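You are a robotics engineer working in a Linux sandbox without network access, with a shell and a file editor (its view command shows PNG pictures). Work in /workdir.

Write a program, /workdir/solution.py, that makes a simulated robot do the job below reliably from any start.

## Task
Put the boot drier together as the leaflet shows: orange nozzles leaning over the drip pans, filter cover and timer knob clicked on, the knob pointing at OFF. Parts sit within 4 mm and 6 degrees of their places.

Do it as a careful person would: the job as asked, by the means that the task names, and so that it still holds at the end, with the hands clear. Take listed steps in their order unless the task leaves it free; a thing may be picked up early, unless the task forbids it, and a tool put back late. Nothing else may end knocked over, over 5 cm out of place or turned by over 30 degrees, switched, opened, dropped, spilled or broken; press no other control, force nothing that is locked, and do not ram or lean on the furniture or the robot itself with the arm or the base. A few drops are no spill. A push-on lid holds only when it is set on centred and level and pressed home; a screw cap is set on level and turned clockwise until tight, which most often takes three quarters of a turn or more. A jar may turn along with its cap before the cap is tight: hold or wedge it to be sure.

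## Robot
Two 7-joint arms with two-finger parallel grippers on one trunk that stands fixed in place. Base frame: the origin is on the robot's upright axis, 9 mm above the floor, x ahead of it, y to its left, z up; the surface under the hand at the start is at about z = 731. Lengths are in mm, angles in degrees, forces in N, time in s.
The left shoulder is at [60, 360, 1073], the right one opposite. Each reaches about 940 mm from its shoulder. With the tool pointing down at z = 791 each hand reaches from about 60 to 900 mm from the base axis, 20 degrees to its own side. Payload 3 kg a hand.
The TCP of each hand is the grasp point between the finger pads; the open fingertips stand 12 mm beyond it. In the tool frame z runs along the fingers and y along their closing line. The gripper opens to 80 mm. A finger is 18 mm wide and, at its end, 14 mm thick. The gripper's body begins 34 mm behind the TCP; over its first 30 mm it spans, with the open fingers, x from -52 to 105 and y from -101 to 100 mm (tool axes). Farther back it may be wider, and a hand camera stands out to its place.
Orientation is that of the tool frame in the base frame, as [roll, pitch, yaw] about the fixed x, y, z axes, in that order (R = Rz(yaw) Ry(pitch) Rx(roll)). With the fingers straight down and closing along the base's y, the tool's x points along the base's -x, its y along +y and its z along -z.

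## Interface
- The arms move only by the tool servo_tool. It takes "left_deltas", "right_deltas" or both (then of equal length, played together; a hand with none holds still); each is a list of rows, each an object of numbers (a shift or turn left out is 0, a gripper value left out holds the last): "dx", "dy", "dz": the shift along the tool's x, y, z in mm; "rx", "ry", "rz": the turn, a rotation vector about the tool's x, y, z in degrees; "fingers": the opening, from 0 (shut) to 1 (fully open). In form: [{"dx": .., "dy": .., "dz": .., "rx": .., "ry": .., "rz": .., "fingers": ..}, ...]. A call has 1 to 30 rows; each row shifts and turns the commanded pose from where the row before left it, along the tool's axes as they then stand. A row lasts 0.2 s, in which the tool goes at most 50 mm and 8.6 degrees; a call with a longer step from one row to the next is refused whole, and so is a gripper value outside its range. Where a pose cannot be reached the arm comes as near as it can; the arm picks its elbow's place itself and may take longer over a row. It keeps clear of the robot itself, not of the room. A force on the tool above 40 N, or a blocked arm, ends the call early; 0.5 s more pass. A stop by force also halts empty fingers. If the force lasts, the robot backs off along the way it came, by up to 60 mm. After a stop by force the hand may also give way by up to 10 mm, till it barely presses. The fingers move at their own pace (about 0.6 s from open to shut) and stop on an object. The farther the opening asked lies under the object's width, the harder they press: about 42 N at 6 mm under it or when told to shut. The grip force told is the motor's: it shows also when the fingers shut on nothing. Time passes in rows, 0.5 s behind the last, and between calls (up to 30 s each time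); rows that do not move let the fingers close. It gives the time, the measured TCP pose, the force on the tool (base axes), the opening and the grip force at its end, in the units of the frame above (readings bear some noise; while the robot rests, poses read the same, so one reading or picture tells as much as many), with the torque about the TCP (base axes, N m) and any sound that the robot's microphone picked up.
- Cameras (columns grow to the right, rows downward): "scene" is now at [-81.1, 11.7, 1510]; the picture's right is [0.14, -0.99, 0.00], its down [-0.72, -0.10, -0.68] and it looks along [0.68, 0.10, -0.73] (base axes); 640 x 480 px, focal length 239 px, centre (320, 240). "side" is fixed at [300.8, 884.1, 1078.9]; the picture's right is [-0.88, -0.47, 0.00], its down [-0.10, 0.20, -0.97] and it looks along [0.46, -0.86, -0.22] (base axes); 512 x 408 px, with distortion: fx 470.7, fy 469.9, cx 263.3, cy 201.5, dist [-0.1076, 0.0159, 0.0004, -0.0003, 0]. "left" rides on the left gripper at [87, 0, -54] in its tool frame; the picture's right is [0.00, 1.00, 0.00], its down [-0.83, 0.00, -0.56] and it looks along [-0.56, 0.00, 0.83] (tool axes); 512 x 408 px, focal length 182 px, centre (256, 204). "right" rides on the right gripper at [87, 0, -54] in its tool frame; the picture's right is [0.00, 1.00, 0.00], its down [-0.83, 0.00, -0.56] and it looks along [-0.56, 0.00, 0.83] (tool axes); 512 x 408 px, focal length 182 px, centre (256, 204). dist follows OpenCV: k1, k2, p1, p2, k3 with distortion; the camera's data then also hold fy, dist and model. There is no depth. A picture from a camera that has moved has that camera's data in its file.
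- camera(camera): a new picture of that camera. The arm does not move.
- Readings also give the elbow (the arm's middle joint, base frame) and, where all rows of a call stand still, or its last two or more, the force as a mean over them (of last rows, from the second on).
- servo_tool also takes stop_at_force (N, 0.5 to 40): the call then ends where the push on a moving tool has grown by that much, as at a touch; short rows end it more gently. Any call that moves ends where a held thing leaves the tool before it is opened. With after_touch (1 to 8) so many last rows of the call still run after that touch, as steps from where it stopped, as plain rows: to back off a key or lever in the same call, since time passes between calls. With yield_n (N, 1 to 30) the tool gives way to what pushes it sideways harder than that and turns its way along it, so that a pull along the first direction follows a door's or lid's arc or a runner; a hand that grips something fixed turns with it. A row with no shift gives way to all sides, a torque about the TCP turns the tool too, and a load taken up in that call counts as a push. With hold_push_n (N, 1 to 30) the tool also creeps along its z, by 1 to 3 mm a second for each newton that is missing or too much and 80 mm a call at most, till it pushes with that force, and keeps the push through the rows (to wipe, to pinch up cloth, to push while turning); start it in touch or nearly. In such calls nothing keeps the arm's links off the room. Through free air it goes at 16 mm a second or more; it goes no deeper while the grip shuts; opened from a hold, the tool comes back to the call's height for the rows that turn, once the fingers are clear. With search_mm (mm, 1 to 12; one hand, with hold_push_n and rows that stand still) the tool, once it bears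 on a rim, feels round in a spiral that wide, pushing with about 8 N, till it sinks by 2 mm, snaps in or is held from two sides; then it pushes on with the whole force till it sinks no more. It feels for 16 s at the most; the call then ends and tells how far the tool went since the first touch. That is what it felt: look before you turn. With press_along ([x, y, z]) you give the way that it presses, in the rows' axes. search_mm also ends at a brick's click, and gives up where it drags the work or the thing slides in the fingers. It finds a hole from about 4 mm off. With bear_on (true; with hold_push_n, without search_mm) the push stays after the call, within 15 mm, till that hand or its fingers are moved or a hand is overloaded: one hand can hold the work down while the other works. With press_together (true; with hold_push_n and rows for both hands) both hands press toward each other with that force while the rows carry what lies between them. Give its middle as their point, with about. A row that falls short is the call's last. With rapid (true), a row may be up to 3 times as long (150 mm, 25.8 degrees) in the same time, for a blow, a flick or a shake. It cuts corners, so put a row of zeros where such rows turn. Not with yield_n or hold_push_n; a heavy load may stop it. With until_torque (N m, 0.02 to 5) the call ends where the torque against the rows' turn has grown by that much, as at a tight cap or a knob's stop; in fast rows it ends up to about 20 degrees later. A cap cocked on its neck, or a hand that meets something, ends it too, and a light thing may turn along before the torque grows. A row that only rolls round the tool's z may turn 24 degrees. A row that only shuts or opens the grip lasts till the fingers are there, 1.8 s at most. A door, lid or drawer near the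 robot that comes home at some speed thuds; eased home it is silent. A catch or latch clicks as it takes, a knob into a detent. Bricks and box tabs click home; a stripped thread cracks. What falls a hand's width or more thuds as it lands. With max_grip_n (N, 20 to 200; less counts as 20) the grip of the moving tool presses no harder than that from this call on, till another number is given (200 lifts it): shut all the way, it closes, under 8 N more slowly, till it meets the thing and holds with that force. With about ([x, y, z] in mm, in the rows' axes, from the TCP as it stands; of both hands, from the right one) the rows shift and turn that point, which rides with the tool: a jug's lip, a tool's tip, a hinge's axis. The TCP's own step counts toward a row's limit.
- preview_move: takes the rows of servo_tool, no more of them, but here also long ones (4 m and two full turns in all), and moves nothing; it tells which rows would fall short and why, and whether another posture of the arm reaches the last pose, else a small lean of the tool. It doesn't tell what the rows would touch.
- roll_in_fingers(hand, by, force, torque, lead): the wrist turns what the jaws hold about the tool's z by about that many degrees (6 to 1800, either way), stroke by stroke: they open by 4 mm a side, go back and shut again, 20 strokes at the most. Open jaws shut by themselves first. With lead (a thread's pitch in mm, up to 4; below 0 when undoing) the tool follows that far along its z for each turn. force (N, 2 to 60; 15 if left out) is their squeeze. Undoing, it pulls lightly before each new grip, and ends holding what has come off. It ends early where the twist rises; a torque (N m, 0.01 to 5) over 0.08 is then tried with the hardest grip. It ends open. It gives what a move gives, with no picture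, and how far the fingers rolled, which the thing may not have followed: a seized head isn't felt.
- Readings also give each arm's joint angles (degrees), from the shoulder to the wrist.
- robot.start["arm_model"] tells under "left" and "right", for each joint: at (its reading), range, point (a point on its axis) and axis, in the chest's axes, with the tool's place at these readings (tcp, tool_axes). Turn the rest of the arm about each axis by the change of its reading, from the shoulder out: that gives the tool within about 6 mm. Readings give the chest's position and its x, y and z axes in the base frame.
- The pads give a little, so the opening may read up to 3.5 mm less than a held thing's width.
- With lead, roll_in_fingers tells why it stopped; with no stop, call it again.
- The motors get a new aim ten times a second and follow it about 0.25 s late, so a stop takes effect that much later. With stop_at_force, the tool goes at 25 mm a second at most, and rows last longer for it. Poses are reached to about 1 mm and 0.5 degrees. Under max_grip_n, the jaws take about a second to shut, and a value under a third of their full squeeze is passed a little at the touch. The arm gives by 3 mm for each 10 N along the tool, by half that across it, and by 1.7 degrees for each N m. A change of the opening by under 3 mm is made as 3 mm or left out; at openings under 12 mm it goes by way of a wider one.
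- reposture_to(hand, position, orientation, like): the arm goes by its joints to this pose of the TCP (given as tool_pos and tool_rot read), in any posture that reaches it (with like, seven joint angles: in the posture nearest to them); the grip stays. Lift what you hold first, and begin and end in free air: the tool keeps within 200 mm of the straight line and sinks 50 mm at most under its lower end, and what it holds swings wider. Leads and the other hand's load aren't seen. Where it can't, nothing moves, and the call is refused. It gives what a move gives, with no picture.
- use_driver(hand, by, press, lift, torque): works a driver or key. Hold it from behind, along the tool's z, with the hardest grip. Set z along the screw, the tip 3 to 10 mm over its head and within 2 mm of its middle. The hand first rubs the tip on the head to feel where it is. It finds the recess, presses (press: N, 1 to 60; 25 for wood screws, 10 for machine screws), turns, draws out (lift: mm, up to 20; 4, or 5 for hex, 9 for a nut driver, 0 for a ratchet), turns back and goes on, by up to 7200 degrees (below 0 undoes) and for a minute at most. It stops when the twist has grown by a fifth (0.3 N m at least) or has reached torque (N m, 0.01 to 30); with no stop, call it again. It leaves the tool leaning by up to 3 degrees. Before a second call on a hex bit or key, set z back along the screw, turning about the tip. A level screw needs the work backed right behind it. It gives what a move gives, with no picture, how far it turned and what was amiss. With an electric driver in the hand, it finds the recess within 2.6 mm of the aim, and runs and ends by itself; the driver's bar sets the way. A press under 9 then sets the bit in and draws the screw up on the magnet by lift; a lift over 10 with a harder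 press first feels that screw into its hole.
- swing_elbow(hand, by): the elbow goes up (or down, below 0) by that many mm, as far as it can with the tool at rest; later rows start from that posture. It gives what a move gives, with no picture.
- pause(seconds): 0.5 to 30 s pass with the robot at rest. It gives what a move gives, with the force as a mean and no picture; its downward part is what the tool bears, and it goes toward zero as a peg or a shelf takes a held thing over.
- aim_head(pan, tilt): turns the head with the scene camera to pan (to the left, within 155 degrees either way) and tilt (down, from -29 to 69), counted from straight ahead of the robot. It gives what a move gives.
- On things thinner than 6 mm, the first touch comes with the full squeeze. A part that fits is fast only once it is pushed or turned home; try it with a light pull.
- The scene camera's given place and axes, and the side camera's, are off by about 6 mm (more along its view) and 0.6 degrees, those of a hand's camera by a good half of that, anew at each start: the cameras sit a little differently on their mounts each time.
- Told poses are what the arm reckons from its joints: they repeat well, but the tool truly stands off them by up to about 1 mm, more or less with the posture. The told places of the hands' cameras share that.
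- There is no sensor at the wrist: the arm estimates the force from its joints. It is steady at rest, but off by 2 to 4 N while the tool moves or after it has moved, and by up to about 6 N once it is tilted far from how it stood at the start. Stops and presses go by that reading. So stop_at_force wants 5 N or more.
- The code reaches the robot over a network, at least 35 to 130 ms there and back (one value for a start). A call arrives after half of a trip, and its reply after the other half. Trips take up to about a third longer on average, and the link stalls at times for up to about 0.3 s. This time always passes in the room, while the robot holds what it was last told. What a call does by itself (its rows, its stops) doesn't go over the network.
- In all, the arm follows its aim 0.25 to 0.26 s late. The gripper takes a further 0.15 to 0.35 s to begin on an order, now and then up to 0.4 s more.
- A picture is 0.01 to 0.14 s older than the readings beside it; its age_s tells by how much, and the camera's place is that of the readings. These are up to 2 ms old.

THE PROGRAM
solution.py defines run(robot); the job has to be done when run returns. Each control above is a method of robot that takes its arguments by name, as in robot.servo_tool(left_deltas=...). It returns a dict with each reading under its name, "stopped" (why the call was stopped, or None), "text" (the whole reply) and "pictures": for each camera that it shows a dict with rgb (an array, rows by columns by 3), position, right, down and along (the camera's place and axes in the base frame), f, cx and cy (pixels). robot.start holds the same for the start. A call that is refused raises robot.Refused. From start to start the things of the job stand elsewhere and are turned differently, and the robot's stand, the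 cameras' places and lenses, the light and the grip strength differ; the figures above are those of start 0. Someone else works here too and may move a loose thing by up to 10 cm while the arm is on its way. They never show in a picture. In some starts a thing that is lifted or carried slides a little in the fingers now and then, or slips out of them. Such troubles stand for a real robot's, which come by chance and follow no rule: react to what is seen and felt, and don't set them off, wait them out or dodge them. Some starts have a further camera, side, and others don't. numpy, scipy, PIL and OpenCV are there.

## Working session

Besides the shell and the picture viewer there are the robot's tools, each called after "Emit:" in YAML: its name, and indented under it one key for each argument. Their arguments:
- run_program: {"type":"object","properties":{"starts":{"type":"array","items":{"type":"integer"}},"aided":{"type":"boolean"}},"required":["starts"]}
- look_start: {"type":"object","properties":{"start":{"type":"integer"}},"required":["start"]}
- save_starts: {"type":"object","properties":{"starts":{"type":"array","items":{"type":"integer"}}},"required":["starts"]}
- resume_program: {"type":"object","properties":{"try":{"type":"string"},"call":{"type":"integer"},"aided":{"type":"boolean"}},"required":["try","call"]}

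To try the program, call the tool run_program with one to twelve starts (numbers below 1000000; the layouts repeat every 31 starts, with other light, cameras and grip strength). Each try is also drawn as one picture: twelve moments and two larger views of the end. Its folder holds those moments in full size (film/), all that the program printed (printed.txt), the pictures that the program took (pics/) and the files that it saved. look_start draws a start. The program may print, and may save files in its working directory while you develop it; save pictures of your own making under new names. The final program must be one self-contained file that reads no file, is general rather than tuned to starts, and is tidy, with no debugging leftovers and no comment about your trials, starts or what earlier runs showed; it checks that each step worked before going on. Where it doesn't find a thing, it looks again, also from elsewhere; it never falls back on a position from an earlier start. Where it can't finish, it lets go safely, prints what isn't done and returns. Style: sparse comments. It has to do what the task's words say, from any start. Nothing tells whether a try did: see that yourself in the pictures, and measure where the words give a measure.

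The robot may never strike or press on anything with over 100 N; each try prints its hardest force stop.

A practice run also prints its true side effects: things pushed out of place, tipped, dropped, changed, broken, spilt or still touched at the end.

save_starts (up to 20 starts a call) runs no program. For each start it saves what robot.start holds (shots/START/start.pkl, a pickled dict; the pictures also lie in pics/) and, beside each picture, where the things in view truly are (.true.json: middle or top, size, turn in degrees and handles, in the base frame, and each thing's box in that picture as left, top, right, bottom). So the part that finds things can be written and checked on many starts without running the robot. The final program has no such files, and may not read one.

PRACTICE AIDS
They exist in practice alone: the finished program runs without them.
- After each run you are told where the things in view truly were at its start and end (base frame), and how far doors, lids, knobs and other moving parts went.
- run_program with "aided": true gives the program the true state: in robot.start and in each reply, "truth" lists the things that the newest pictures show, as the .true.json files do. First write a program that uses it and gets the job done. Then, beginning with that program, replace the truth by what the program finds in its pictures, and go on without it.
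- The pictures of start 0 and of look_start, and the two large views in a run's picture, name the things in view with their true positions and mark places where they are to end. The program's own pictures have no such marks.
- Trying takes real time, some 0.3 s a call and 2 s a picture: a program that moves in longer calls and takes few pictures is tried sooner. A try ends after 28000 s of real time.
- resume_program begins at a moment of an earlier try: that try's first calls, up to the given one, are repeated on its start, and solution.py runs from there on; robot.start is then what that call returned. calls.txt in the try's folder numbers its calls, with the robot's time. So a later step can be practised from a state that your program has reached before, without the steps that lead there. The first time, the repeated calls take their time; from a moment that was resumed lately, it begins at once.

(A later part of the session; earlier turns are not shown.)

```bash
cd /workdir && cat src/70_job.py
```

```text
# ---------------------------------------------------------------- doing the job

class Trouble(Exception):
    """A step didn't go as expected; the job takes a new look and goes on."""


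class Stuck(Exception):
    """The job can't be finished."""


class Job:
    TOP = 330
    SURVEY = [(580, 400, -20, -20), (600, 110, 0, -20), (840, 190, -165, -20), (800, 400, -90, -10)]

    def __init__(self, robot):
        self.hands = [Hand(robot, name) for name in HANDS]
        self.hand, self.load = self.hands[0], None
        self.steady = []  # pictures between which the load hasn't moved in the fingers
        self.bench = Bench(self.hand.shoulder[2] - 333)
        self.planner = Planner(self.bench, self.hands)

    def work(self):
        bench = self.bench
        for hand in self.hands:
            hand.go(hand.rest)
        bench.survey(self.overview())
        bench.clues.append(bench.unit.centre)
        for _ in range(100):
            try:
                self.let_go()
                self.find_missing()
                if bench.empty:
                    self.carry_out(self.planner.next_move())
                elif self.inspect():
                    return
            except Trouble as trouble:
                print(trouble)
        raise Stuck("too many setbacks")

    def use(self, hand):
        if hand is not self.hand:
            self.travel(self.hand.rest)
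            self.hand = hand

    def move(self, *frames, **options):
        """Moves the working hand through free air; False if it falls short. It draws up if it meets something."""
        hand = self.hand
        for way in (frames, frames[-1:]):
            free = self.feel(*way, **options)
            if free and hand.is_at(frames[-1]):
                return True
            if not free or norm(hand.read("ft_force")) > 12:
                hand.failures.append(frames[-1])
                self.rise()
                raise Trouble("the arm was stopped on its way")
        return False

    def rise(self):
        self.feel(shift(max(self.bench.height + self.TOP - self.hand.frame[2, 3], 0) * Z) @ self.hand.frame, step=10)

    def feel(self, *frames, **options):
        """Moves the working hand; False if it touched something on the way."""
        free = self.hand.go(*frames, **options)
        self.check_hold()
        return free

    def check_hold(self):
        if self.load and (self.hand.opening < 8 or "left the tool" in (self.hand.reply["stopped"] or "")):
            part, self.load = self.load, None
            self.hand.grip(max(self.hand.opening, 24))
            self.bench.lose(part)
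            raise Trouble(f"the {part.kind.name} left the fingers")

    def travel(self, goal, opening=None):
        """Goes up, over everything, and down to the goal."""
        hand, bench, load = self.hand, self.bench, self.load
        if hand.wound_up and not load:
            self.rise()
            hand.unwind()
        others = [body for body in bench.bodies if body is not load]
        lowest = max(hand.frame[2, 3], goal[2, 3], bench.height + (0 if load else 170))
        for level in np.arange(lowest, max(lowest, bench.height + self.TOP) + 1, 12):
            tools = hand.sweep(*[shift((level - frame[2, 3]) * Z) @ frame for frame in (hand.frame, goal)])
            gap = clearances(hand, tools, max(hand.opening, opening or 0), others, bench.height, 30.0).min()
            if load:
                points = spread(tools, apply(load.frame, load.shape.edges[::8, 0])).reshape(-1, 3)
                gap = min(gap, distances(points, others, 30).min(), points[:, 2].min() - bench.height)
            if gap >= 20:
                break
        if level > hand.frame[2, 3] + 3:
            self.move(tools[0], step=30)
        if not self.move(*tools[1:], goal, opening=opening):
            hand.failures.append(goal)
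            raise Trouble("the arm fell short")

    def overview(self, swivel=0):
        views = []
        for hand in sorted(self.hands, key=lambda hand: hand is not self.hand):
            self.use(hand)
            for x, y, spin, pitch in self.SURVEY:
                self.travel(pointing((x, y * hand.side, hand.shoulder[2] - 20), (spin + swivel) * hand.side, pitch))
                views.append(hand.look())
        return views

    def look_round(self, place, count=4):
        """Pictures of a place on the table from all sides that a hand can reach."""
        bench, place = self.bench, np.r_[place[:2], self.bench.height + 30]
        self.use(min(self.hands, key=lambda hand: norm(place - hand.shoulder) - 100 * (hand is self.hand)))
        levels = np.linspace(bench.skyline + 40, bench.height + 290, 3)
        tools = np.array([pointing(level * Z, spin, pitch)
                          for level in levels for spin in range(0, 360, 15) for pitch in range(-20, 31, 10)])
        cameras = tools @ CAMERA
        sights = cameras[:, :3, 2] * ((place[2] - cameras[:, 2, 3]) / cameras[:, 2, 2])[:, None]
        tools[:, :3, 3] += place - sights - cameras[:, :3, 3]
        costs = (reach_costs(self.hand, tools) + norm(sights) / 20
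                 + ramp(clearances(self.hand, tools, OPEN, bench.bodies, bench.height, 30.0), 15, 30))
        views = []
        while len(views) < count and costs.min() < np.inf:
            best = costs.argmin()
            costs += 40 * np.exp(-(norm(unit(sights) - unit(sights[best])) / 0.5) ** 2)
            self.travel(tools[best], OPEN)
            views.append(self.hand.look())
        return views

    def follow_clues(self):
        bench = self.bench
        for _ in range(4):
            if (bench.missing or bench.unit_lost) and bench.clues:
                place = bench.clues[0][:2]
                bench.review(self.look_round(place), place - 230, place + 230)
                bench.clues = [clue for clue in bench.clues if norm(clue[:2] - place) > 60]
        bench.clues = []

    def find_missing(self):
        """Looks where the missing things were, then over the whole table, then closely where that shows them."""
        bench = self.bench
        if bench.clues or bench.lacking:
            self.follow_clues()
            for rough in (True, False):
                if bench.missing or bench.unit_lost:
                    found = bench.review(self.overview(0 if rough else 40), *TABLE_SPAN)
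                    for part in found if rough else []:
                        bench.lose(part)
                    bench.clues.append(bench.unit.centre)
                    self.follow_clues()
        if bench.lacking:
            raise Stuck(f"can't find the {bench.lacking.name}")

    def observe(self, part, unsure=False):
        """Takes a picture and fits what it shows; True if the part is about where it should be."""
        hand, bench = self.hand, self.bench
        earlier, view = hand.view, hand.look()
        self.check_hold()
        before = part.frame
        glimpsed = {other: other.frame for other in bench.loose if norm((other.centre - part.centre)[:2]) > 90}
        shares = bench.update([view], [part] if unsure else [])
        for other, frame in glimpsed.items():
            other.frame = frame
        if self.load in shares:
            likeness = view.likeness(earlier, part)
            self.steady = self.steady[-2:] + [view] if likeness > 0.35 else [view]
            if shares[part] < (0.72 if likeness > 0.35 else 0.85) or norm((part.frame - before)[:3, 3]) > 1.2:
                shares[part] = bench.refit_slid(self.steady, part, before, likeness)
        hand.offset = inv(hand.told) @ view.frame
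        over_unit = part is not bench.unit and norm((part.centre - bench.unit.centre)[:2]) < 130
        if over_unit and not bench.confirms(bench.unit, shares.get(bench.unit, 1) + 0.1):
            bench.lose(bench.unit)
        if part in bench.loose and shares.get(part, 1) > 0.45:
            read_marks([view], part, bench.bodies)
        for other in bench.loose:
            if other is not part and norm(other.centre - view.camera[:3, 3]) < 400 and view.share_of_table(other) > 0.5:
                bench.lose(other)
        return bench.confirms(part, shares.get(part, 1))

    def carry_out(self, move):
        if not move:
            raise Stuck(f"no way to bring the {self.bench.empty[0].kind.name} to its place")
        self.use(move.hand)
        if isinstance(move, Drag):
            self.drag(move)
            return
        self.take(move)
        if move.part is self.bench.unit:
            self.slide_unit(move)
        elif self.bench.on_spindle(move.part):
            self.turn_knob(move)
        else:
            self.lift(move)
            self.set_down(move)

    def drag(self, move):
        """Draws a part along with the fingertips on its top or, if it is open there, against its wall."""
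        hand = self.hand
        self.travel(shift(20 * Z) @ move.tool, 0)
        if self.feel(shift(-8 * Z) @ move.tool, step=2, stop_at_force=6):
            self.feel(shift(move.by + 12 * unit(move.by)) @ hand.frame, step=3, stop_at_force=8)
        else:
            rows = hand.deltas(hand.path(hand.frame, shift(move.by) @ hand.frame, step=3))
            hand.send(rows, hold_push_n=6, press_along=hand.downward)
        hand.failures.append(move.tool)
        self.bench.lose(move.part)
        self.back_off(0, 40)

    def take(self, carry):
        hand, part = self.hand, carry.part

        def tool(up=0, back=0):
            return shift(up * Z) @ part.world @ carry.grasp @ shift(-back * Z)

        self.travel(tool(50, carry.slide), carry.opening)
        planned = part.world
        if not self.observe(part):
            self.bench.lose(part)
            raise Trouble(f"the {part.kind.name} isn't where it was")
        away, turned = part.kind.miss(part.world, planned)
        if self.bench.clues or away > 6 or turned > 10:
            raise Trouble(f"things have changed round the {part.kind.name}")
        free = self.feel(tool(35, carry.slide), tool(0, carry.slide), tool(), step=10, stop_at_force=8)
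        if free and hand.is_at(tool()):
            hand.grip(0)
            if abs(hand.opening - carry.width) < 2.5 or (carry.twist and hand.opening > 12):
                return
        hand.failures.append(tool())
        self.leave(carry, f"no proper hold on the {part.kind.name}")

    def leave(self, carry, why):
        self.bench.lose(carry.part)
        self.hand.grip(carry.opening)
        self.back_off(carry.slide, 50)
        raise Trouble(why)

    def back_off(self, back, up):
        out = self.hand.frame @ shift(-back * Z)
        self.move(out, shift(up * Z) @ out, step=10)

    def slide_unit(self, carry):
        base, start = carry.part, self.hand.frame
        self.feel(shift(carry.target.centre - base.centre) @ start, step=4, stop_at_force=28)
        base.frame = shift((self.hand.frame - start)[:3, 3] * (1, 1, 0)) @ base.frame
        self.hand.grip(carry.opening)
        self.back_off(0, 70)
        if not self.observe(base, True):
            self.bench.lose(base)

    def turn_knob(self, carry):
        """Turns the clicked-on knob to OFF, look by look, since it slips in the fingers."""
        hand, knob = self.hand, carry.part
        for _ in range(3):
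            by = wrap(heading(self.bench.unit.frame[:3, 0]) - heading(knob.frame[:3, 0]))
            if abs(by) > 1:
                steps = np.linspace(0, by, int(abs(by) / 10) + 2)[1:]
                self.feel(*[turn(step * Z, knob.centre) @ hand.frame for step in steps], stop_at_force=10)
                knob.frame = knob.frame @ turn(by * Z)
                self.observe(knob)
        hand.grip(carry.opening)
        self.back_off(0, 50)
        self.check_placing(knob, True)

    def lift(self, carry):
        hand, part, start = self.hand, carry.part, self.hand.frame
        self.load, self.steady = part, []
        part.frame, part.parent, part.seat = carry.held, hand, None
        self.feel(shift(25 * Z) @ start, step=5, stop_at_force=9)
        if hand.read("ft_force")[2] < -8:
            hand.go(start, step=2)
            self.load = None
            self.bench.clicked |= {part.kind} if part.kind.clicks else set()
            self.leave(carry, f"the {part.kind.name} is stuck")
        self.bench.clicked.discard(part.kind)
        if abs(hand.opening - carry.width) > 3:
            raise Trouble(f"the {part.kind.name} is held across its corners")
        self.check_load()

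    def check_load(self):
        seen = self.observe(self.load)
        if self.bench.unit_lost:
            self.rise()
            raise Trouble(f"the {BASE.name} isn't where it was")
        if not seen:
            raise Trouble(f"the {self.load.kind.name} hangs askew")

    def set_down(self, carry):
        hand, bench, part = self.hand, self.bench, self.load
        seating = carry.target in bench.seats
        depth = part.kind.depth if seating else 0

        def tool(up):
            return shift(up * Z) @ bench.aim(carry.target) @ inv(part.frame)

        def height():
            return (hand.frame - tool(0))[2, 3]

        bench.tried.add(carry.target)
        self.travel(tool(depth + 40))
        self.check_load()
        for search in (3, 5, 8):
            self.feel(tool(depth + 9), step=10, stop_at_force=10)
            self.check_load()
            hand.heard = ""
            self.feel(tool(depth + 4), tool(-3), step=3, stop_at_force=7)
            if not seating or self.push_home(part.kind, height, search):
                break
            self.back_off(0, depth + 9 - min(height(), depth))
        else:
            bench.refused_at(carry.target)
            raise Trouble(f"the {part.kind.name} doesn't go in")
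        hand.grip(loose_opening(carry.width))
        self.load, part.parent, part.frame = None, None, bench.aim(carry.target)
        bench.settle(part)
        self.back_off(carry.slide, 50)
        part.loosen()
        if seating and part.kind.clicks and self.observe(part, True):
            self.click_on(part)
        self.check_placing(part, seating)

    def check_placing(self, part, seating):
        bench = self.bench
        if not self.observe(part, seating) or (seating and not bench.settle(part) and not bench.on_spindle(part)):
            bench.lose(part)
            raise Trouble(f"the {part.kind.name} doesn't sit as it should")

    def push_home(self, kind, height, search):
        """Feels the held part into its seat and presses it down, short of a catch; True if it got there."""
        hand, caught_at = self.hand, np.inf
        while (2.5 if caught_at == np.inf else 7) < height() < caught_at - 5:
            caught_at = height()
            hand.send([{}] * 3, hold_push_n=9, search_mm=search, press_along=hand.downward)
        for force, slack in ((15, 2), (29, 3.2)):
            if slack < height() < max(kind.depth - 2, 7) and not kind.clicks:
                hand.press(force)
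        self.check_hold()
        return hand.clicked or -2.5 < height() < 3.3 + kind.depth / 7

    def click_on(self, part):
        """Presses on the middle of a part's top with the shut fingertips till it clicks."""
        hand = self.hand
        hand.grip(0)
        lowest = apply(hand.frame, (np.clip(-60 * hand.frame[2, 0], -9, 9), 0, 12))
        tool = shift(apply(part.world, part.shape.high * Z) - lowest) @ hand.frame
        if not hand.clicked:
            self.feel(shift(8 * Z) @ tool, shift(-3 * Z) @ tool, step=3, stop_at_force=7)
        for force in (15, 25, 30):
            if not hand.clicked:
                hand.press(force)
        if hand.clicked:
            self.bench.clicked.add(part.kind)
        self.back_off(0, 15)
        self.move(shift(20 * Z) @ hand.frame, opening=OPEN)

    def let_go(self):
        """Sets whatever is held down gently, in a free place if one can be reached."""
        hand, part = self.hand, self.load
        try:
            for tool in self.planner.unloading(hand, part) if part else []:
                self.travel(tool)
        except Trouble as trouble:
            print(trouble)
        if self.load:
            self.load = None
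            hand.go(shift((self.bench.height + 12 - hand.frame[2, 3]) * Z) @ hand.frame, step=4, stop_at_force=7)
            self.bench.lose(part)
            hand.grip(loose_opening(hand.opening))
            self.back_off(30, 20)

    def inspect(self):
        """Looks the whole drier over; parts that don't sit right count as lost."""
        bench = self.bench
        views = self.look_round(bench.unit.centre)
        shares = bench.update(views, [part for part in bench.parts if not bench.fast(part)])
        for part in sorted(bench.parts, key=lambda part: KINDS.index(part.kind)):
            if part.shape is KNOB:
                find_mark(views, part, bench.bodies)
            if not bench.fast(part) or part.kind.miss(part.frame, part.seat.frame)[1] > 7:
                part.loosen()
                if not (bench.confirms(part, shares.get(part, 1)) and bench.settle(part)):
                    bench.lose(part)
        return not bench.empty


def run(robot):
    job = Job(robot)
    try:
        job.work()
    except Exception as reason:
        print(f"Gave up: {reason}. Not in place:", ", ".join(seat.kind.name for seat in job.bench.empty) or "unknown")
    try:
        job.let_go()
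        job.travel(job.hand.rest)
    except Exception as reason:
        print(f"The hand isn't parked: {reason}")
```

```bash
cd /workdir && cat src/45_kinds.py src/50_bench.py
```

```text
# ---------------------------------------------------------------- the leaflet's steps

Faces = collections.namedtuple("Faces", "spin width middle half dislike slide tip", defaults=(0, 0, 0))


def across(width, depth, low, high, dislike=0, spins=2):
    """The pairs of upright faces of a box, between two heights."""
    sizes = [(depth, width), (width, depth)] * 2
    return [Faces(90 * i, gap, (0, 0, (low + high) / 2), (length / 2, (high - low) / 2), dislike)
            for i, (gap, length) in enumerate(sizes[:spins])]


def ends(width, depth, height):
    """The top and bottom of a box."""
    return [Faces(spin, height, (0, 0, height / 2), (width / 2, depth / 2), 3, tip=90) for spin in (0, 180)]


def all_faces(width, depth, height):
    return across(width, depth, 0, height) + ends(width, depth, height)


class Kind:
    """A sort of part: its seats and how deep it goes in there, the faces to hold it by, and those it may lie on.
    Twins are the spins that leave it the same; likenesses also turn it end over end if its ends are alike.
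    Doubts are the spins that pictures may mistake for each other."""

    def __init__(self, name, shape, places, depth, faces, sides, spins=2, flips=1, doubts=(0,), clicks=False,
                 base=None, bed=0, pattern=0):
        self.name, self.shape, self.depth, self.base = name, shape, depth, base
        self.doubts, self.clicks, self.pattern, self.flat = doubts, clicks, pattern, shape.high[2] < 30
        self.seats = [shift((*at, DECK + (base.high[2] - depth if base else bed))) for at in places]
        self.twins = np.array([turn(360 / spins * i * Z) for i in range(spins)])
        self.likenesses = np.vstack([self.twins @ turn(180 * i * X, shape.centre) for i in range(flips)])
        self.stances = [self.resting_on(unit(np.array(down, float))) for down in (-Z, *sides)]
        holds = [(flip @ grasp, *rest) for pair in faces for grasp, *rest in self.holds(pair)
                 for flip in self.likenesses[::spins]]
        self.grasps, self.widths, self.slides, self.dislikes = map(np.array, zip(*holds))

    def resting_on(self, down):
        frame = turn(unit(np.cross(down, -Z) + 1e-6 * X) * angle(down, -Z))
        return shift(-apply(frame, self.shape.centre) * (1, 1, 0) - apply(frame, self.shape.corners).min(0) * Z) @ frame

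    def holds(self, faces):
        for pitch in range(-105, 106, 15) if self.shape in (GLOVE_DUCT, BOOT_DUCT, UNIT) else range(-180, 180, 15):
            outward = abs(np.array([np.sin(np.radians(pitch)), np.cos(np.radians(pitch))]))
            border = 1 / max(outward / faces.half)
            grasp = turn(faces.tip * X, faces.middle) @ pointing(faces.middle, faces.spin, pitch)
            for beyond in (5.5, *range(3, -int(min(border + 4, 16)), -3)):
                shallow = (beyond + 9) ** 2 / 30 + (0 if self.flat else 2 * max(beyond + 3, 0))
                yield grasp @ shift(-(border + beyond) * Z), faces.width, faces.slide, faces.dislike + shallow

    def miss(self, frame, seat):
        """How far a pose is from a seat: in mm at its middle, and in degrees."""
        offset = inv(seat) @ frame
        turned = norm(Rotation.from_matrix((offset @ self.likenesses)[:, :3, :3]).as_rotvec(degrees=True)).min()
        if self.shape is CEDAR:
            turned = np.degrees(np.arccos(min(abs(offset[2, 2]), 1)))
        return norm(apply(offset, self.shape.centre) - self.shape.centre), turned


KINDS = [
    Kind("air filter", FILTER, [FILTER_BED], 8, all_faces(50, 30, 22), (X, Y, Z), bed=2, pattern=22),
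    Kind("filter cover", COVER, [FILTER_BED], 22, across(64, 44, 18, 28) + across(64, 44, 0, 22, 8) + ends(64, 44, 28),
         (X, Y, Z), clicks=True, pattern=38),
    Kind("timer knob", KNOB, [SPINDLE], 10,
         [Faces(spin, 30, (0, 0, 10), (14, 10), abs(spin % 180 - 90) / 25) for spin in range(0, 360, 15)]
         + ends(24, 24, 20), (X, Z), spins=1, clicks=True, pattern=20),
    Kind("cedar block", CEDAR, [CEDAR_CUP], 10, [Faces(0, 26, (0, 0, 13), (12, 13))] + ends(21, 21, 26)[:1], (X,),
         spins=24, flips=2),
    Kind("drip pan", PAN, PAN_BEDS, 5, all_faces(54, 64, 18), (X, Y, Z), doubts=(0, 90), pattern=18),
    Kind("glove duct", GLOVE_DUCT, GLOVE_PORTS, 16, across(30, 26, 29, 55) + ends(30, 26, 55)[:1], (X, Y), flips=2,
         doubts=(0, 45, 90, 135)),
    Kind("glove paddle", PADDLE, GLOVE_PORTS, 16,
         [Faces(0, 16.6, (0, 0, 70), (20, 16)), Faces(90, 48, (0, 0, 66), (8, 12), 1),
          Faces(90, 30, (0, 0, 17), (13, 5), 6)],
         ((0, 1, 0.07), (0.96, 0, -0.27), (1, 0, 0.06)), base=GLOVE_DUCT),
    Kind("boot duct", BOOT_DUCT, BOOT_PORTS, 18, across(34, 44, 65, 95) + across(34, 44, 37, 58, 3), (X, Y), flips=2,
         doubts=(0, 45, 90, 135)),
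    Kind("boot nozzle", NOZZLE, BOOT_PORTS, 18,
         [Faces(spin, 31, (0, -22, 67), (13, 13)) for spin in (90, 270)]
         + [Faces(spin, 34, (0, 0, 32), (22, 12), 3) for spin in (90, 270)]
         + [Faces(spin, 44, (0, 0, 28), (17, 11), 6, 40) for spin in (0, 180)],
         ((1, 0, 0.04), (-1, 0, 0.04), (0, -0.94, -0.33), (0, 0.73, 0.69)),
         spins=1, doubts=(0, -20, 20), base=BOOT_DUCT)]
BASE = Kind("drier unit", UNIT, [], 0, [faces._replace(middle=(*port, DECK + 7.5)) for port in GLOVE_PORTS
                                        for faces in across(23.7, 19.7, 0, 15, spins=4)], (), spins=1)


class Part(Body):
    def __init__(self, kind, frame, parent=None):
        super().__init__(kind.shape, frame, parent)
        self.kind, self.seat, self.right_way_up = kind, None, 0

    def loosen(self):
        self.attach(None)
        self.seat = None

    @property
    def upright(self):
        return (self.world @ self.kind.likenesses)[:, 2, 2].max() > 0.99


# ---------------------------------------------------------------- what stands on the table

TABLE_SPAN = (250, -650), (1050, 800)
FACES = unit(np.array([face for face in block((-1, 0, 1), (-1, 0, 1), (0, 1)) if face.any()]))


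def distances(points, bodies, reach):
    """How far points are from the bodies and from all that lies under them, up to the reach."""
    out = np.zeros(len(points)) + reach
    for body in bodies:
        world = body.world
        corners = apply(world, body.shape.corners)
        near = np.flatnonzero(points[:, 2] - out < corners[:, 2].max())
        beside = np.maximum(corners.min(0)[:2] - points[near, :2], points[near, :2] - corners.max(0)[:2])
        near = near[np.maximum(*beside.T) < out[near]]
        faces = apply(turn(heading(world[:3, abs(world[2, :3]).argmin()]) * Z), FACES)
        extent = faces @ points[near].T
        for solid in body.shape.solids if len(near) else []:
            limits = (apply(world, solid.outer.corners) @ faces.T).max(0)
            out[near] = np.minimum(out[near], (extent - limits[:, None]).max(0))
    return out


class Bench:
    """The table, the unit, the leaflet and the parts, as far as pictures have shown them."""

    def __init__(self, height):
        self.height, self.unit, self.leaflet, self.ground = height, None, None, None
        self.parts, self.seats, self.clicked, self.tried = [], [], set(), set()
        self.losses, self.clues, self.refusals, self.unit_lost = collections.defaultdict(list), [], [], False

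    @property
    def bodies(self):
        return [body for body in (self.unit, self.leaflet) if body] + self.parts

    @property
    def loose(self):
        return [part for part in self.parts if part.parent is None]

    @property
    def empty(self):
        return [seat for seat in self.seats if all(part.seat is not seat for part in self.parts)]

    @property
    def missing(self):
        return [kind for kind in KINDS for _ in kind.seats[sum(p.kind is kind for p in self.parts):]]

    @property
    def lacking(self):
        """The kind of thing for want of which the next step can't be done, if any."""
        return BASE if self.unit_lost else any_of(seat.kind for seat in self.empty[:1] if seat.kind in self.missing)

    @property
    def skyline(self):
        """How high things may stand by now, whether or not their places are known."""
        seats = [seat for seat in self.seats if seat in self.tried or seat not in self.empty]
        return max([self.height + 140] + [seat.world[2, 3] + seat.shape.high[2] for seat in seats])

    def stack(self, seat):
        """The seated parts on the same spot of the deck as a seat, from the bottom up."""
        parts = [part for part in self.parts if part.seat and norm((part.seat.frame - seat.frame)[:2, 3]) < 1]
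        return sorted(parts, key=lambda part: self.seats.index(part.seat))

    def topmost(self, part):
        return self.stack(part.seat)[-1] if part.seat else part

    def aim(self, target):
        """Where a part has to go; a seat on a duct goes by how that duct stands."""
        if target in self.seats and target.kind.base and self.stack(target):
            duct = self.stack(target)[0]
            return duct.world @ inv(duct.seat.frame) @ target.frame
        return target.world

    def lose(self, thing):
        self.parts = [part for part in self.parts if part is not thing]
        self.unit_lost |= thing is self.unit
        self.clues.append(thing.centre)
        self.losses[thing.kind].append(Part(thing.kind, thing.world))

    def refused_at(self, seat):
        """Where a part doesn't go in, the unit needs a new look; if that happens again, the part under it a new try."""
        self.clues.append(seat.centre)
        self.refusals.append(seat)
        for part in self.stack(seat) if self.refusals.count(seat) % 2 == 0 else []:
            part.loosen()

    def confirms(self, thing, share):
        """Whether this share of its contour shows a thing to be there; less will do after false alarms."""
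        alarms = sum(1 if norm(lost.centre - thing.centre) < 5 else 0.2 for lost in self.losses[thing.kind])
        return share > (0.6 if thing in self.loose else 0.45) * 0.75 ** alarms

    def fast(self, part):
        return part.seat and self.topmost(part).kind in self.clicked

    def on_spindle(self, part):
        return part.shape is KNOB and part.kind in self.clicked and \
            part.kind.miss(part.world, self.unit.frame @ part.kind.seats[0])[0] < 6

    def seat_of(self, part):
        """The empty seat in which a part sits."""
        kind = part.kind
        for seat in self.empty:
            if seat.kind is kind:
                away, turned = kind.miss(part.world, seat.world)
                centred = away < 6 if kind.clicks else away < 4 and kind.miss(part.world, self.aim(seat))[0] < 3
                if centred and turned < {KNOB: 2.8, COVER: 10}.get(part.shape, 4.5):
                    return seat
        return None

    def settle(self, part):
        part.seat = self.seat_of(part) if part.kind in self.clicked or not part.kind.clicks else None
        if part.seat:
            part.attach(self.unit)
            part.frame = max(part.frame @ part.kind.likenesses, key=np.trace)
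            part.frame[2, 3] += part.seat.centre[2] - part.centre[2]  # pictures tell little about its height
        return part.seat

    def floor(self, views):
        return Volume(views, (200, -800, self.height + 10), (1300, 950, self.height + 11), 4)

    def survey(self, views):
        mounts = list({view.mount: 0 for view in views})
        for mount in mounts:
            find_fingers([view for view in views if view.mount is mount])
        floor = self.floor(views)
        self.unit = self.best_fit(views, Part(BASE, shift(-10 * Z) @ floor.footprint(UNIT)), (0, 180),
                                  (FREE, FREE, 15, 0.1, 0.1, FREE), (8, 5, 3, 2))[1]
        self.seats = [seat for kind in KINDS for seat in
                      sorted((Part(kind, frame, self.unit) for frame in kind.seats), key=lambda seat: -seat.centre[0])]
        self.height = self.unit.frame[2, 3]
        floor.clear([self.unit])
        self.leaflet = Body(LEAFLET, floor.footprint(LEAFLET))
        self.leaflet.frame[2, 3] = self.height
        fit(views, [self.leaflet], [Unknown(self.leaflet, ON_TABLE)], self.bodies, (6, 3))
        self.ground = floor.table_top()
        for _ in range(2):
            self.seek(views, *TABLE_SPAN)
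            things = [self.unit] + self.parts
            unknowns = [Unknown(mount, (2, 2, 2, 0.4, 0.4, 0.4)) for mount in mounts]
            unknowns += [Unknown(thing, (FREE, FREE, 3, 0.05, 0.05, FREE)) for thing in things]
            traces = fit(views, things, unknowns, self.bodies, (3, 2))
            self.unit_lost = not self.confirms(self.unit, support(traces, self.unit)[0])
            self.height = np.median([thing.frame[2, 3] for thing in things])
            for thing in things:
                thing.frame[2, 3] = self.height

    def leeway(self, thing, unsure):
        if thing is self.unit:
            return Unknown(thing, np.multiply((1, 1, 0.001, 0.001, 0.001, 0.5), 10 if unsure else 1))
        if thing.parent and not thing.seat:
            return Unknown(thing, (1, 0.3, 0.08, 0.15, 0.04, 0.3), (0, 0, 0))
        spread = ((2, 2, 1, 1.5, 1.5, 3) if unsure else (0.5, 0.5, 0.1, 0.2, 0.2, 1) if thing.seat
                  else (1.5, 1.5, 0.05, 0.1, 0.1, 3) if thing.upright else (1.5, 1.5, 0.2, 0.5, 0.5, 3))
        return Unknown(thing, spread, apply(thing.frame, thing.shape.centre))

    def update(self, views, unsure=()):
        """Refits the things that the pictures show well, and the pictures' own places.
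        Gives the share of each such thing's contour that was found."""
        def shown(thing):
            near = [view for view in views if norm(thing.centre - view.camera[:3, 3]) < 330 + thing.shape.radius]
            length = sum(Trace(view, thing, self.bodies, 1).length.sum() for view in near)
            return length > (450 if thing is self.unit else 40)

        things = list(filter(shown, [self.unit] + self.parts))
        shares = self.refine(views, things, unsure)
        if shares.get(self.unit, 1) < 0.6 and self.find_unit(views, [self.unit.frame], shares[self.unit]):
            return self.refine(views, things, unsure)
        return shares

    def refine(self, views, things, unsure):
        unknowns = [self.leeway(thing, thing in unsure) for thing in things]
        traces = fit(views, things, unknowns + [Unknown(view, (1.5, 1.5, 1.5, 0.2, 0.2, 0.2)) for view in views],
                     self.bodies, (5, 3, 2, 1.5))
        return {thing: self.retry(views, thing, unknown.start, support(traces, thing)[0], thing in unsure)
                for thing, unknown in zip(things, unknowns)}

    def retry(self, views, thing, start, share, unsure):
        """Tries a poor fit once more; that of the cover also a stripe to either side. Gives the best share."""
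        found = [(share + 0.07, share, thing.frame)]
        striped = thing.shape is COVER and not thing.seat and (thing.parent or thing.upright)
        aside = [thing.frame @ shift(by * X) for by in (-6, 6) if striped]
        for thing.frame in [start] + aside if share < (0.85 if aside else 0.7) else []:
            share = support(fit(views, [thing], [self.leeway(thing, unsure)], self.bodies, (3, 2, 1.5)), thing)[0]
            found.append((share, share, thing.frame))
        _, share, frame = max(found, key=first)
        thing.frame = frame if share >= 0.45 else start
        return share

    def refit_slid(self, views, part, before, likeness):
        """Fits a held part afresh in case it has slid in the fingers; gives the best share of contour found."""
        found = []
        for part.frame in (part.frame, before):
            share, usual = support(fit(views, [part], [self.leeway(part, False)], self.bodies, (2, 1.5)), part)
            found.append((share, part.frame))
        share, frame = max(found, key=first)
        found.append((max(share, likeness + 0.1) + 0.04, frame))
        starts = block(range(-14, 15, 7), range(-24, 25, 12), range(-6, 19, 6))
        for count, start in enumerate(sorted(starts, key=lambda start: norm(start * (1, 0.6, 0.8)))):
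            if count > 8 and max(found, key=first)[0] > 0.7:
                break
            part.frame = shift(start * (1, 0, 1)) @ turn(start * Y) @ before
            unknown = Unknown(part, (1.5, 0.3, 3, 0.3, 0.7, 0.5), (0, 0, 0))
            share, length = support(fit(views, [part], [unknown], self.bodies, (7, 4, 2, 1.5)), part)
            slid = part.frame @ inv(before)
            unlikely = norm(turn_of(slid)) / 100 + norm(slid[:3, 3]) / 200 + views[-1].share_of_table(part)
            found.append((share * min(1.1 * length / max(usual, 1), 1) - unlikely, part.frame))
        share, part.frame = max(found, key=first)
        return share

    def find_unit(self, views, frames, share):
        """Fits the unit afresh round some poses; True if that shows clearly more than this share of its contour."""
        found = [(max(share + 0.25, 0.5), self.unit.frame)]
        for frame, by in itertools.product(frames, block((-12, 0, 12), (-12, 0, 12), [0])):
            self.unit.frame = shift(by + (found[0][1] - frame)[2, 3] * Z) @ frame
            share = self.best_fit(views, self.unit, (0,), (FREE, FREE, 0.01, 0.01, 0.01, FREE), (12, 8, 5, 3, 2))[0]
            found.append((share, self.unit.frame))
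        self.unit.frame = max(found, key=first)[1]
        return self.unit.frame is not found[0][1]

    def best_fit(self, views, body, spins, spread=ON_TABLE, reaches=(4, 2)):
        """Fits the body from each of the spins; gives the best share of contour found, and the body so posed."""
        start, centre, found = body.frame, body.centre, []
        for spin in spins:
            body.frame = turn(spin * Z, centre) @ start
            traces = fit(views, [body], [Unknown(body, spread, centre)], list({*self.bodies, body}), reaches)
            found.append((support(traces, body)[0], body.frame))
        share, body.frame = max(found, key=first)
        return share, body

    def review(self, views, low, high):
        """Checks the things against new pictures of a stretch of the table, and looks there for those that are gone."""
        shares = self.update(views)
        if shares.get(self.unit, 1) < 0.6:
            frame = self.floor(views).footprint(UNIT)
            if self.find_unit(views, [frame, frame @ turn(180 * Z)], shares[self.unit]):
                shares = self.update(views)
        self.unit_lost = not self.confirms(self.unit, shares.get(self.unit, 1))
        found = []
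        for seated in (False, True):
            for part in self.parts:
                if bool(part.seat) == seated and not (self.confirms(part, shares.get(part, 1)) or self.fast(part)):
                    self.lose(part)
            while new := self.seek(views, low, high, fallen=True):
                found += new
            if self.missing or self.unit_lost:
                break  # seated parts may be hidden by what is missing
            shares = self.update(views) if found else shares
        return found

    def guesses(self, views, volume, kind, fallen):
        """Fits of a kind of part to the likeliest places, each with the share of its contour that was found."""
        stances = [shift(self.height * Z) @ stance for stance in kind.stances[:None if fallen else 1]]
        for frame in volume.proposals(kind.shape, stances, 6)[:8]:
            part = Part(kind, frame)
            yield self.best_fit(views, part, *((kind.doubts, ON_TABLE) if part.upright else ((0,), LYING)))
        for frame in volume.tumbled(kind.shape, 20) if fallen else []:
            share, part = self.best_fit(views, Part(kind, frame), (0,), [FREE] * 6, (8, 5, 3, 2))
            yield 0.85 * share, part
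        for seat in self.empty if fallen else []:
            if seat.kind is kind and any(norm((lost.centre - seat.centre)[:2]) < 40 for lost in self.losses[kind]):
                share, part = self.best_fit(views, Part(kind, seat.world), (0,), (0.5, 0.5, 0.5, 0.5, 0.5, 1))
                coloured = np.concatenate([view.shows_colour_of(part, self.bodies) for view in views])
                if coloured.sum() > 0.7 * len(coloured):
                    yield share, part

    def choose_top(self, part):
        """Of a part's two like ends, takes that for its top which is up or, if it fell over, points away from there."""
        top = 3 * Z
        for lost in self.losses[part.kind][-1:]:
            top = top + 2 * lost.frame[:3, 2] + lost.frame[2, 2] * unit((part.centre - lost.centre) * (1, 1, 0))
        flips = part.kind.likenesses[::len(part.kind.twins)]
        part.frame = max(part.frame @ flips, key=lambda frame: frame[:3, 2] @ top)

    def seek(self, views, low, high, fallen=False):
        """Looks for the missing parts in a stretch of the table; gives those found."""
        if not self.missing:
            return []
        volume = Volume(views, (*low, self.height + 2), (*high, self.height + (190 if fallen else 105)), 4, self.bodies)
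        volume.clear(self.bodies)
        guesses, known = [], len(self.parts)
        for kind in dict.fromkeys(self.missing):
            judge = volume.judge(kind.shape)
            for share, part in self.guesses(views, volume, kind, fallen):
                sits = self.seat_of(part) and self.confirms(part, share - 0.1)
                guesses.append((share * (1 if sits else judge(part.frame[None])[0]), part))
        for merit, part in sorted(guesses, key=first, reverse=True):
            inside = distances(apply(part.frame, part.shape.skin[0]), self.parts[known:], 1) < 0
            if merit > 0.3 and part.kind in self.missing and inside.mean() < 0.15:
                self.parts.append(part)
                self.choose_top(part)
                part.right_way_up = 5 * part.world[2, 2] if fallen else np.inf
                read_marks(views, part, self.bodies)
                self.settle(part)
        return self.parts[known:]
```

Emit:
resume_program:
  try: "044_start514"
  call: 227
  aided: true

```text
start 514: the program ran to its end; ended at 1114 s after 289 calls; force stops 0; side effects: none; picture: runs/046_start514/film.png
truly, at the start (base frame, mm): drier unit middle [818.0, -42.0, 777.0], turned -177.0 degrees; boot duct middle [579.0, 103.0, 789.0], turned 110.0 degrees; boot nozzle middle [749.0, 148.0, 787.0], turned -96.0 degrees; glove duct middle [662.0, 257.0, 769.0], turned 9.0 degrees; glove paddle middle [667.0, 329.0, 788.0], turned -29.0 degrees; drip pan middle [469.0, 113.0, 751.0], turned 46.0 degrees; boot duct middle [424.0, -299.0, 789.0], turned -75.0 degrees; boot nozzle middle [694.0, -388.0, 787.0], turned 128.0 degrees; glove duct middle [491.0, -160.0, 769.0], turned 173.0 degrees; glove paddle middle [484.0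, -358.0, 788.0], turned 107.0 degrees; drip pan middle [597.0, -242.0, 751.0], turned -145.0 degrees; air filter middle [487.0, -91.0, 753.0], turned -139.0 degrees; cedar block middle [768.0, -207.0, 755.0], turned -40.0 degrees; filter cover middle [576.0, -116.0, 756.0], turned -13.0 degrees; timer knob middle [618.0, -388.0, 752.0], turned -91.0 degrees
truly, at the end (base frame, mm): drier unit middle [731.0, -39.0, 777.0], turned 177.0 degrees; boot duct middle [579.0, 103.0, 789.0], turned 110.0 degrees; boot nozzle middle [749.0, 148.0, 787.0], turned -96.0 degrees; glove duct middle [662.0, 257.0, 769.0], turned 9.0 degrees; glove paddle middle [667.0, 329.0, 788.0], turned -29.0 degrees; drip pan middle [469.0, 113.0, 751.0], turned 46.0 degrees; boot duct middle [424.0, -299.0, 789.0], turned -75.0 degrees; boot nozzle middle [694.0, -388.0, 787.0], turned 128.0 degrees; glove duct middle [491.0, -160.0, 769.0], turned 173.0 degrees; glove paddle middle [484.0, -358.0, 788.0], turned 107.0 degrees; drip pan middle [597.0, -242.0, 751.0], turned -145.0 degrees; air filter middle [763.0, 1.0, 807.0], turned -2.0 degrees; cedar block middle [768.0, -207.0, 755.0], turned -40.0 degrees; filter cover middle [763.0, 1.0, 809.0], turned 177.0 degrees; timer knob middle [693.0, 9.0, 805.0], turned 177.0 degrees; splash guard middle [550.0, -984.0, 753.0], turned -93.0 degrees
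63 the timer knob doesn't go in
139 the timer knob doesn't sit as it should
211 the timer knob left the fingers
286 Gave up: dev stop. Not in place:
```

```bash
cd /workdir && cat dev/ex.sh; ls runs/046_start514; dev/ex.sh 046_514 0 290 150 | cut -c1-150 | head -150
```

```text
#!/bin/bash
r=${1%_*}; s=${1#*_}; awk -v a=$2 -v b=$3 '$1>=a && $1<=b' /workdir/runs/${r}_start$s/log.txt | cut -c1-${4:-170}; echo
calls.txt
film
film.png
log.pkl
log.txt
pics
printed.txt
solution.py
states.pkl
28    mark 0.01 0.0 yaw -98.5 [-124.0]
28 CARRY timer knob right cost 50 w 30 42.0 at [ 698. -178.  750.] lean 30 30 seat [ 7.  -1.9 22.6]
32    see [-0.4 -0.  -1.3] U42 pa70 ce64 gd97 kn76
32    mark 0.01 0.0 yaw -71.2 [-124.0]
34    grip 28.8 34.9 [-1.4 -2.5 -1.3]
37    see [-0.3  0.2 -1.6] U47 pa76 ce82 gd77 kn78 ('held', [0.2, -0.0, 0.0], [-0.0, -0.0, 0.0])
37    SLID? -0.02 -> 0.83 [ 0.2 -0.   0. ] [-0. -0.  0.]
42    see [-0.1  0.7 -1.8] U79 kn80 no77 ('held', [-0.2, 0.4, -0.0], [-0.0, 0.0, 0.0])
42    SLID? 0.16 -> 0.87 [-0.1  0.6 -0. ] [-0.1  0.   0. ]
45    see [-0.2  0.8 -1.4] U84 kn79 no83 ('held', [0.3, -0.4, 0.0], [0.0, -0.0, -0.0])
47    push 12.3 -> 11.8 False [0.4 5.  9.5]
52    see [-0.   0.7 -1.4] U83 kn81 no79 ('held', [-1.3, -0.1, -0.0], [0.0, -0.0, -0.0])
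52    SLID? 0.46 -> 0.61 [-0.4 -0.1 -0. ] [ 0. -0. -0.]
54    push 12.0 -> 11.3 False [-1.8 -2.3  8.9]
59    see [-0.3  0.8 -1.7] U84 kn79 no82 ('held', [-1.8, -0.0, -0.0], [0.0, -0.0, 0.0])
59    SLID? 0.41 -> 0.60 [-1.4 -0.  -0. ] [0. 0. 0.]
61    push 12.0 -> 11.6 False [ 0.  -3.7 10.8]
63 PRINT the timer knob doesn't go in
84    see [ 0.3  1.1 -1.4] U64 pa89 pa79 ce81 gd94 bd84 gd84 no82
84    FOUND [] missing ['kn'] 1.3s
96    see [-0.2  0.9 -1.1] U57 pa91 pa77 gd92 bd94 bd86
96    WAYUP kn False -1.0 -5 36 [180]
96    FOUND [('kn', [395.0, -40.0, 750.0], [-0.0, 0.0, -1.0], (2, 180))] missing [] 1.0s
96    FOUND [] missing [] 0.0s
96    see [-0.  -0.1 -0.1] U56 pa90 pa77 gd92 bd95 bd89 kn83
96    FOUND [] missing [] 0.0s
96    see [ 0.  -0.2 -0.2] U56 pa90 pa77 gd92 bd95 bd88 kn84
96 CARRY timer knob right cost 71 w 30 42.0 at [395. -40. 750.] lean 0 0 [400. -40. 750.] [0. 0. 3.]
100    see [-0.5 -1.4 -0.1] pa90 kn76
100    WAYUP kn False -1.0 36 59 [180]
102    grip 28.8 35.4 [-1.3  0.5 -1.5]
105    see [-0.4 -1.3 -0.5] pa91 kn89 ('held', [-0.7, -0.0, 0.1], [0.0, 0.0, 0.0])
109    see [-0.2 -0.4 -0.9] pa94 bd97 bd90 kn90 ('held', [-0.1, 0.0, 0.1], [-0.0, 0.0, -0.0])
112    see [ 0.2 -0.1 -0.6] pa93 gd95 bd99 bd96 kn61 ('held', [0.2, -0.2, 0.0], [0.0, 0.0, 0.0])
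112    SLID? 0.62 -> 0.88 [-0.8 -0.1  0.5] [ 0. -0.  0.]
117    see [ 0.1 -0.3 -0.9] pa96 gd94 bd98 bd86 kn81
117    WAYUP kn False -1.0 59 80 [180]
117 CARRY timer knob right cost 52 w 30 42.0 at [400. -40. 749.] lean 30 60 [400. -40. 762.] [-0.  -8.5 -4.8]
122    see [ 0.8 -0.6 -1. ] pa78 kn91
122    WAYUP kn False -1.0 80 100 [180]
124    grip 28.4 35.3 [-1.9  0.3 -1. ]
127    see [ 0.2 -0.7 -1. ] pa91 kn81 ('held', [-0.8, 0.1, -0.0], [-0.0, -0.0, 0.0])
127    SLID? 0.17 -> 0.85 [-0.8  0.1 -0. ] [-0. -0.  0.]
131    see [-1.2 -0.2 -3. ] U64 pa95 gp96 gd90 bd91 kn86 ('held', [-0.0, 0.1, 0.0], [-0.0, -0.0, 0.0])
134    see [ 0.   0.  -1.4] U56 pa97 gp93 gd88 bd90 kn81 ('held', [-0.0, 0.0, 0.0], [-0.0, -0.0, 0.0])
139    see [ 0.2 -0.8 -2.8] U64 pa96 gp97 gd90 bd96 bd94 kn31
139 PRINT the timer knob doesn't sit as it should
155    see [ 0.6  0.6 -1.9] U60 pa88 pa78 gd94 bd92 bd90
155    WAYUP kn False 0.0 0 0 [90]
155    FOUND [('kn', [391.0, -41.0, 754.0], [-1.0, 0.0, 0.0], (3, 90))] missing [] 1.0s
155    FOUND [] missing [] 0.0s
155    see [ 0.1  0.1 -0. ] U60 pa87 pa78 gd95 bd92 bd90 kn88
155    FOUND [] missing [] 0.0s
155    see [ 0. -0.  0.] U60 pa87 pa78 gd95 bd93 bd90 kn88
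155 CARRY timer knob left cost 48 w 30 42.0 at [391. -41. 754.] lean 33 50 [440. 280. 752.] [-11.   -3.   16.6]
161    see [ 1.2 -1.2 -1.1] pa98 bd88 kn87
161    WAYUP kn False 0.0 0 6 [90]
163    grip 28.8 34.7 [-0.1 -0.4  0.5]
166    see [ 1.1 -0.3 -1.2] pa98 bd77 kn90 ('held', [-0.2, 0.0, -0.1], [-0.0, 0.0, -0.0])
171    see [0.1 0.8 1.2] pa86 kn86 ('held', [-0.4, -0.2, -0.0], [0.0, 0.0, -0.0])
174    see [0. 0. 0.] kn81 ('held', [-0.3, -0.1, 0.0], [0.0, -0.0, -0.0])
179    see [-0.2  0.5  0.9] pa87 kn64
179    WAYUP kn False 0.98 6 32 [0]
179    mark 0.41 46.7 yaw -163.0 [-164.0]
179 CARRY timer knob left cost 27 w 30 42.0 at [440. 281. 752.] lean 5 15 [460. 380. 750.] [-1.9  1.9 20. ]
183    see [ 0.1 -0.4  0.5] pa98 bd94 gd99 kn75
183    WAYUP kn False 0.98 32 57 [0]
183    mark 0.37 -4.6 yaw -167.9 [-164.0]
185    grip 28.8 34.5 [ 0.5 -1.6  1.5]
188    see [-0.6  0.3 -0.5] pa98 gp93 kn48 ('held', [-0.9, 0.0, -0.0], [-0.0, 0.0, -0.0])
188    SLID? 0.01 -> 0.77 [-3.4 -0.1  0.4] [ 0.  11.8  0. ]
192    see [-0.2 -0.1 -0.6] pa94 bd76 gp95 kn90 ('held', [-0.1, 0.0, 0.0], [0.0, 0.0, -0.0])
195    see [0. 0. 0.] kn67 ('held', [0.4, -0.0, -0.0], [0.0, -0.0, 0.0])
195    SLID? 0.48 -> 0.85 [-0. -0.  0.] [ 0. -0.  0.]
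200    see [-0.6 -0.   0.2] pa95 bd83 gp96 gd99 kn78
200    WAYUP kn False 1.0 57 81 [0]
200    mark 0.38 2.1 yaw -147.6 [-147.0]
200 CARRY timer knob left cost 49 w 30 42.0 at [460. 379. 750.] lean 30 30 seat [ 4.3  7.4 24.8]
204    see [-0.4  0.9  0.4] gp96 kn58
204    WAYUP kn False 1.0 81 105 [0]
204    mark 0.40 1.0 yaw -146.6 [-147.0]
206    grip 28.4 34.9 [-1.  -0.3  1.4]
209    see [0. 0. 0.] kn45 ('held', [2.4, 0.2, 0.0], [-0.0, 0.0, -0.0])
209    SLID? -0.00 -> 0.69 [0.5 0.  1.9] [-0.   0.1 -0. ]
210    ! thud 10 (left hand): the held thing left the tool; the commanded pose is now the
211 PRINT the timer knob left the fingers
223    see [ 0.7  0.6 -1.3] pa89 bd90 gp97 gd93
223    WAYUP kn False 1.0 5 41 [0]
223    mark 0.21 -121.0 yaw 98.1 [99.0]
223    FOUND [('kn', [442.0, 513.0, 749.0], [0.0, 0.0, 1.0], (4, 0))] missing [] 1.1s
223    FOUND [] missing [] 0.0s
223    see [-0.1  0.1  0. ] pa90 bd90 gp97 gd92 kn85
223    FOUND [] missing [] 0.0s
223    see [-0.   0.  -0.1] pa90 bd89 gp97 gd92 kn85
223 CARRY timer knob left cost 55 w 30 42.0 at [442. 513. 748.] lean 30 30 seat [ 7.   1.9 22.6]
227    see [-0.4  0.1 -2.1] kn94
227    WAYUP kn False 1.0 41 61 [0]
227    mark 0.34 -5.4 yaw 92.5 [99.0]
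229    grip 28.8 35.3 [-0.1  0.   2.1]
232    see [0. 0. 0.] kn95 ('held', [-0.2, 0.1, -0.0], [-0.0, 0.0, -0.0])
237    see [-0.8 -1.8 -1.8] U76 ce95 bd96 no77 kn90 ('held', [-0.0, 0.0, -0.0], [-0.0, 0.0, -0.0])
240    see [-0.8 -1.6 -2. ] U78 no86 kn93 ('held', [-0.1, 0.2, -0.0], [-0.0, 0.0, -0.0])
241    push 1.8 -> 1.8 True [-0.4 -0.2  1.3]
242    settle kn 0.0 0.0 False
245    see [-0.6 -1.6 -2.2] U73 ce92 no80 kn84
245    WAYUP kn False 1.0 61 73 [0]
245    mark 0.20 2.8 yaw -179.7 [-177.0]
246    grip 0.0 26.4 [0.  0.1 1.1]
248    ! snap 
251    click True
253    see [-0.7 -1.8 -2.1] U72 ce93 no82 kn80
253    WAYUP kn False 1.0 73 85 [0]
253    mark 0.16 4.4 yaw -175.8 [-177.0]
253    settle kn 0.9 7.4 False
253 CARRY timer knob right cost 48 w 30 42.0 at [695.   9. 802.] lean 29 30 seat [ 5.6 -1.5 20. ]
260    see [ 0.2  0.8 -1.6] U82 no78 kn84
260    WAYUP kn False 1.0 85 105 [0]
260    mark 0.30 0.9 yaw -175.7 [-177.0]
262    grip 28.8 34.3 [1.1 2.8 4.4]
265    see [-0.   0.9 -1.6] U88 no89 kn24
269    see [ 0.   0.4 -1.5] U84 no77 kn91
269    WAYUP kn False 1.0 105 126 [0]
269    mark 0.32 -5.1 yaw 172.4 [176.0]
269    settle kn 0.4 4.6 False
269 CARRY timer knob right cost 47 w 30 42.0 at [694.   9. 802.] lean 30 30 seat [ 3.6 -6.3 22.6]
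274    see [-1.2  0.1 -1.8] U78 pa76 pa95 ce76 gd99 bd92 kn64
274    WAYUP kn False 1.0 126 151 [0]
274    mark 0.46 2.2 yaw 174.6 [176.0]
276    grip 28.8 35.0 [1.3 1.4 0.8]
279    see [-1.  -0.2 -1.8] U59 pa89 no85 kn62
279    WAYUP kn False 1.0 151 190 [0]
279    mark 0.56 -0.6 yaw 178.0 [178.0]
282    see [-0.7 -0.7 -1.7] U58 pa84 no82 kn56
282    WAYUP kn False 1.0 190 229 [0]
282    mark 0.55 2.3 yaw 177.7 [177.0]
286    see [-1.1 -0.1 -1.8] U78 pa79 ce82 gd98 bd93 no96 kn86
286    WAYUP kn False 1.0 229 254 [0]
286    mark 0.46 -0.7 yaw 176.9 [177.0]
286    settle kn 1.3 1.1 True
286 PRINT Gave up: dev stop. Not in place: cedar block, drip pan, drip pan, glove duct, glove duct, glove paddle, glove paddle, boot duct, boot duct, 
286 Traceback (most recent call last):
```

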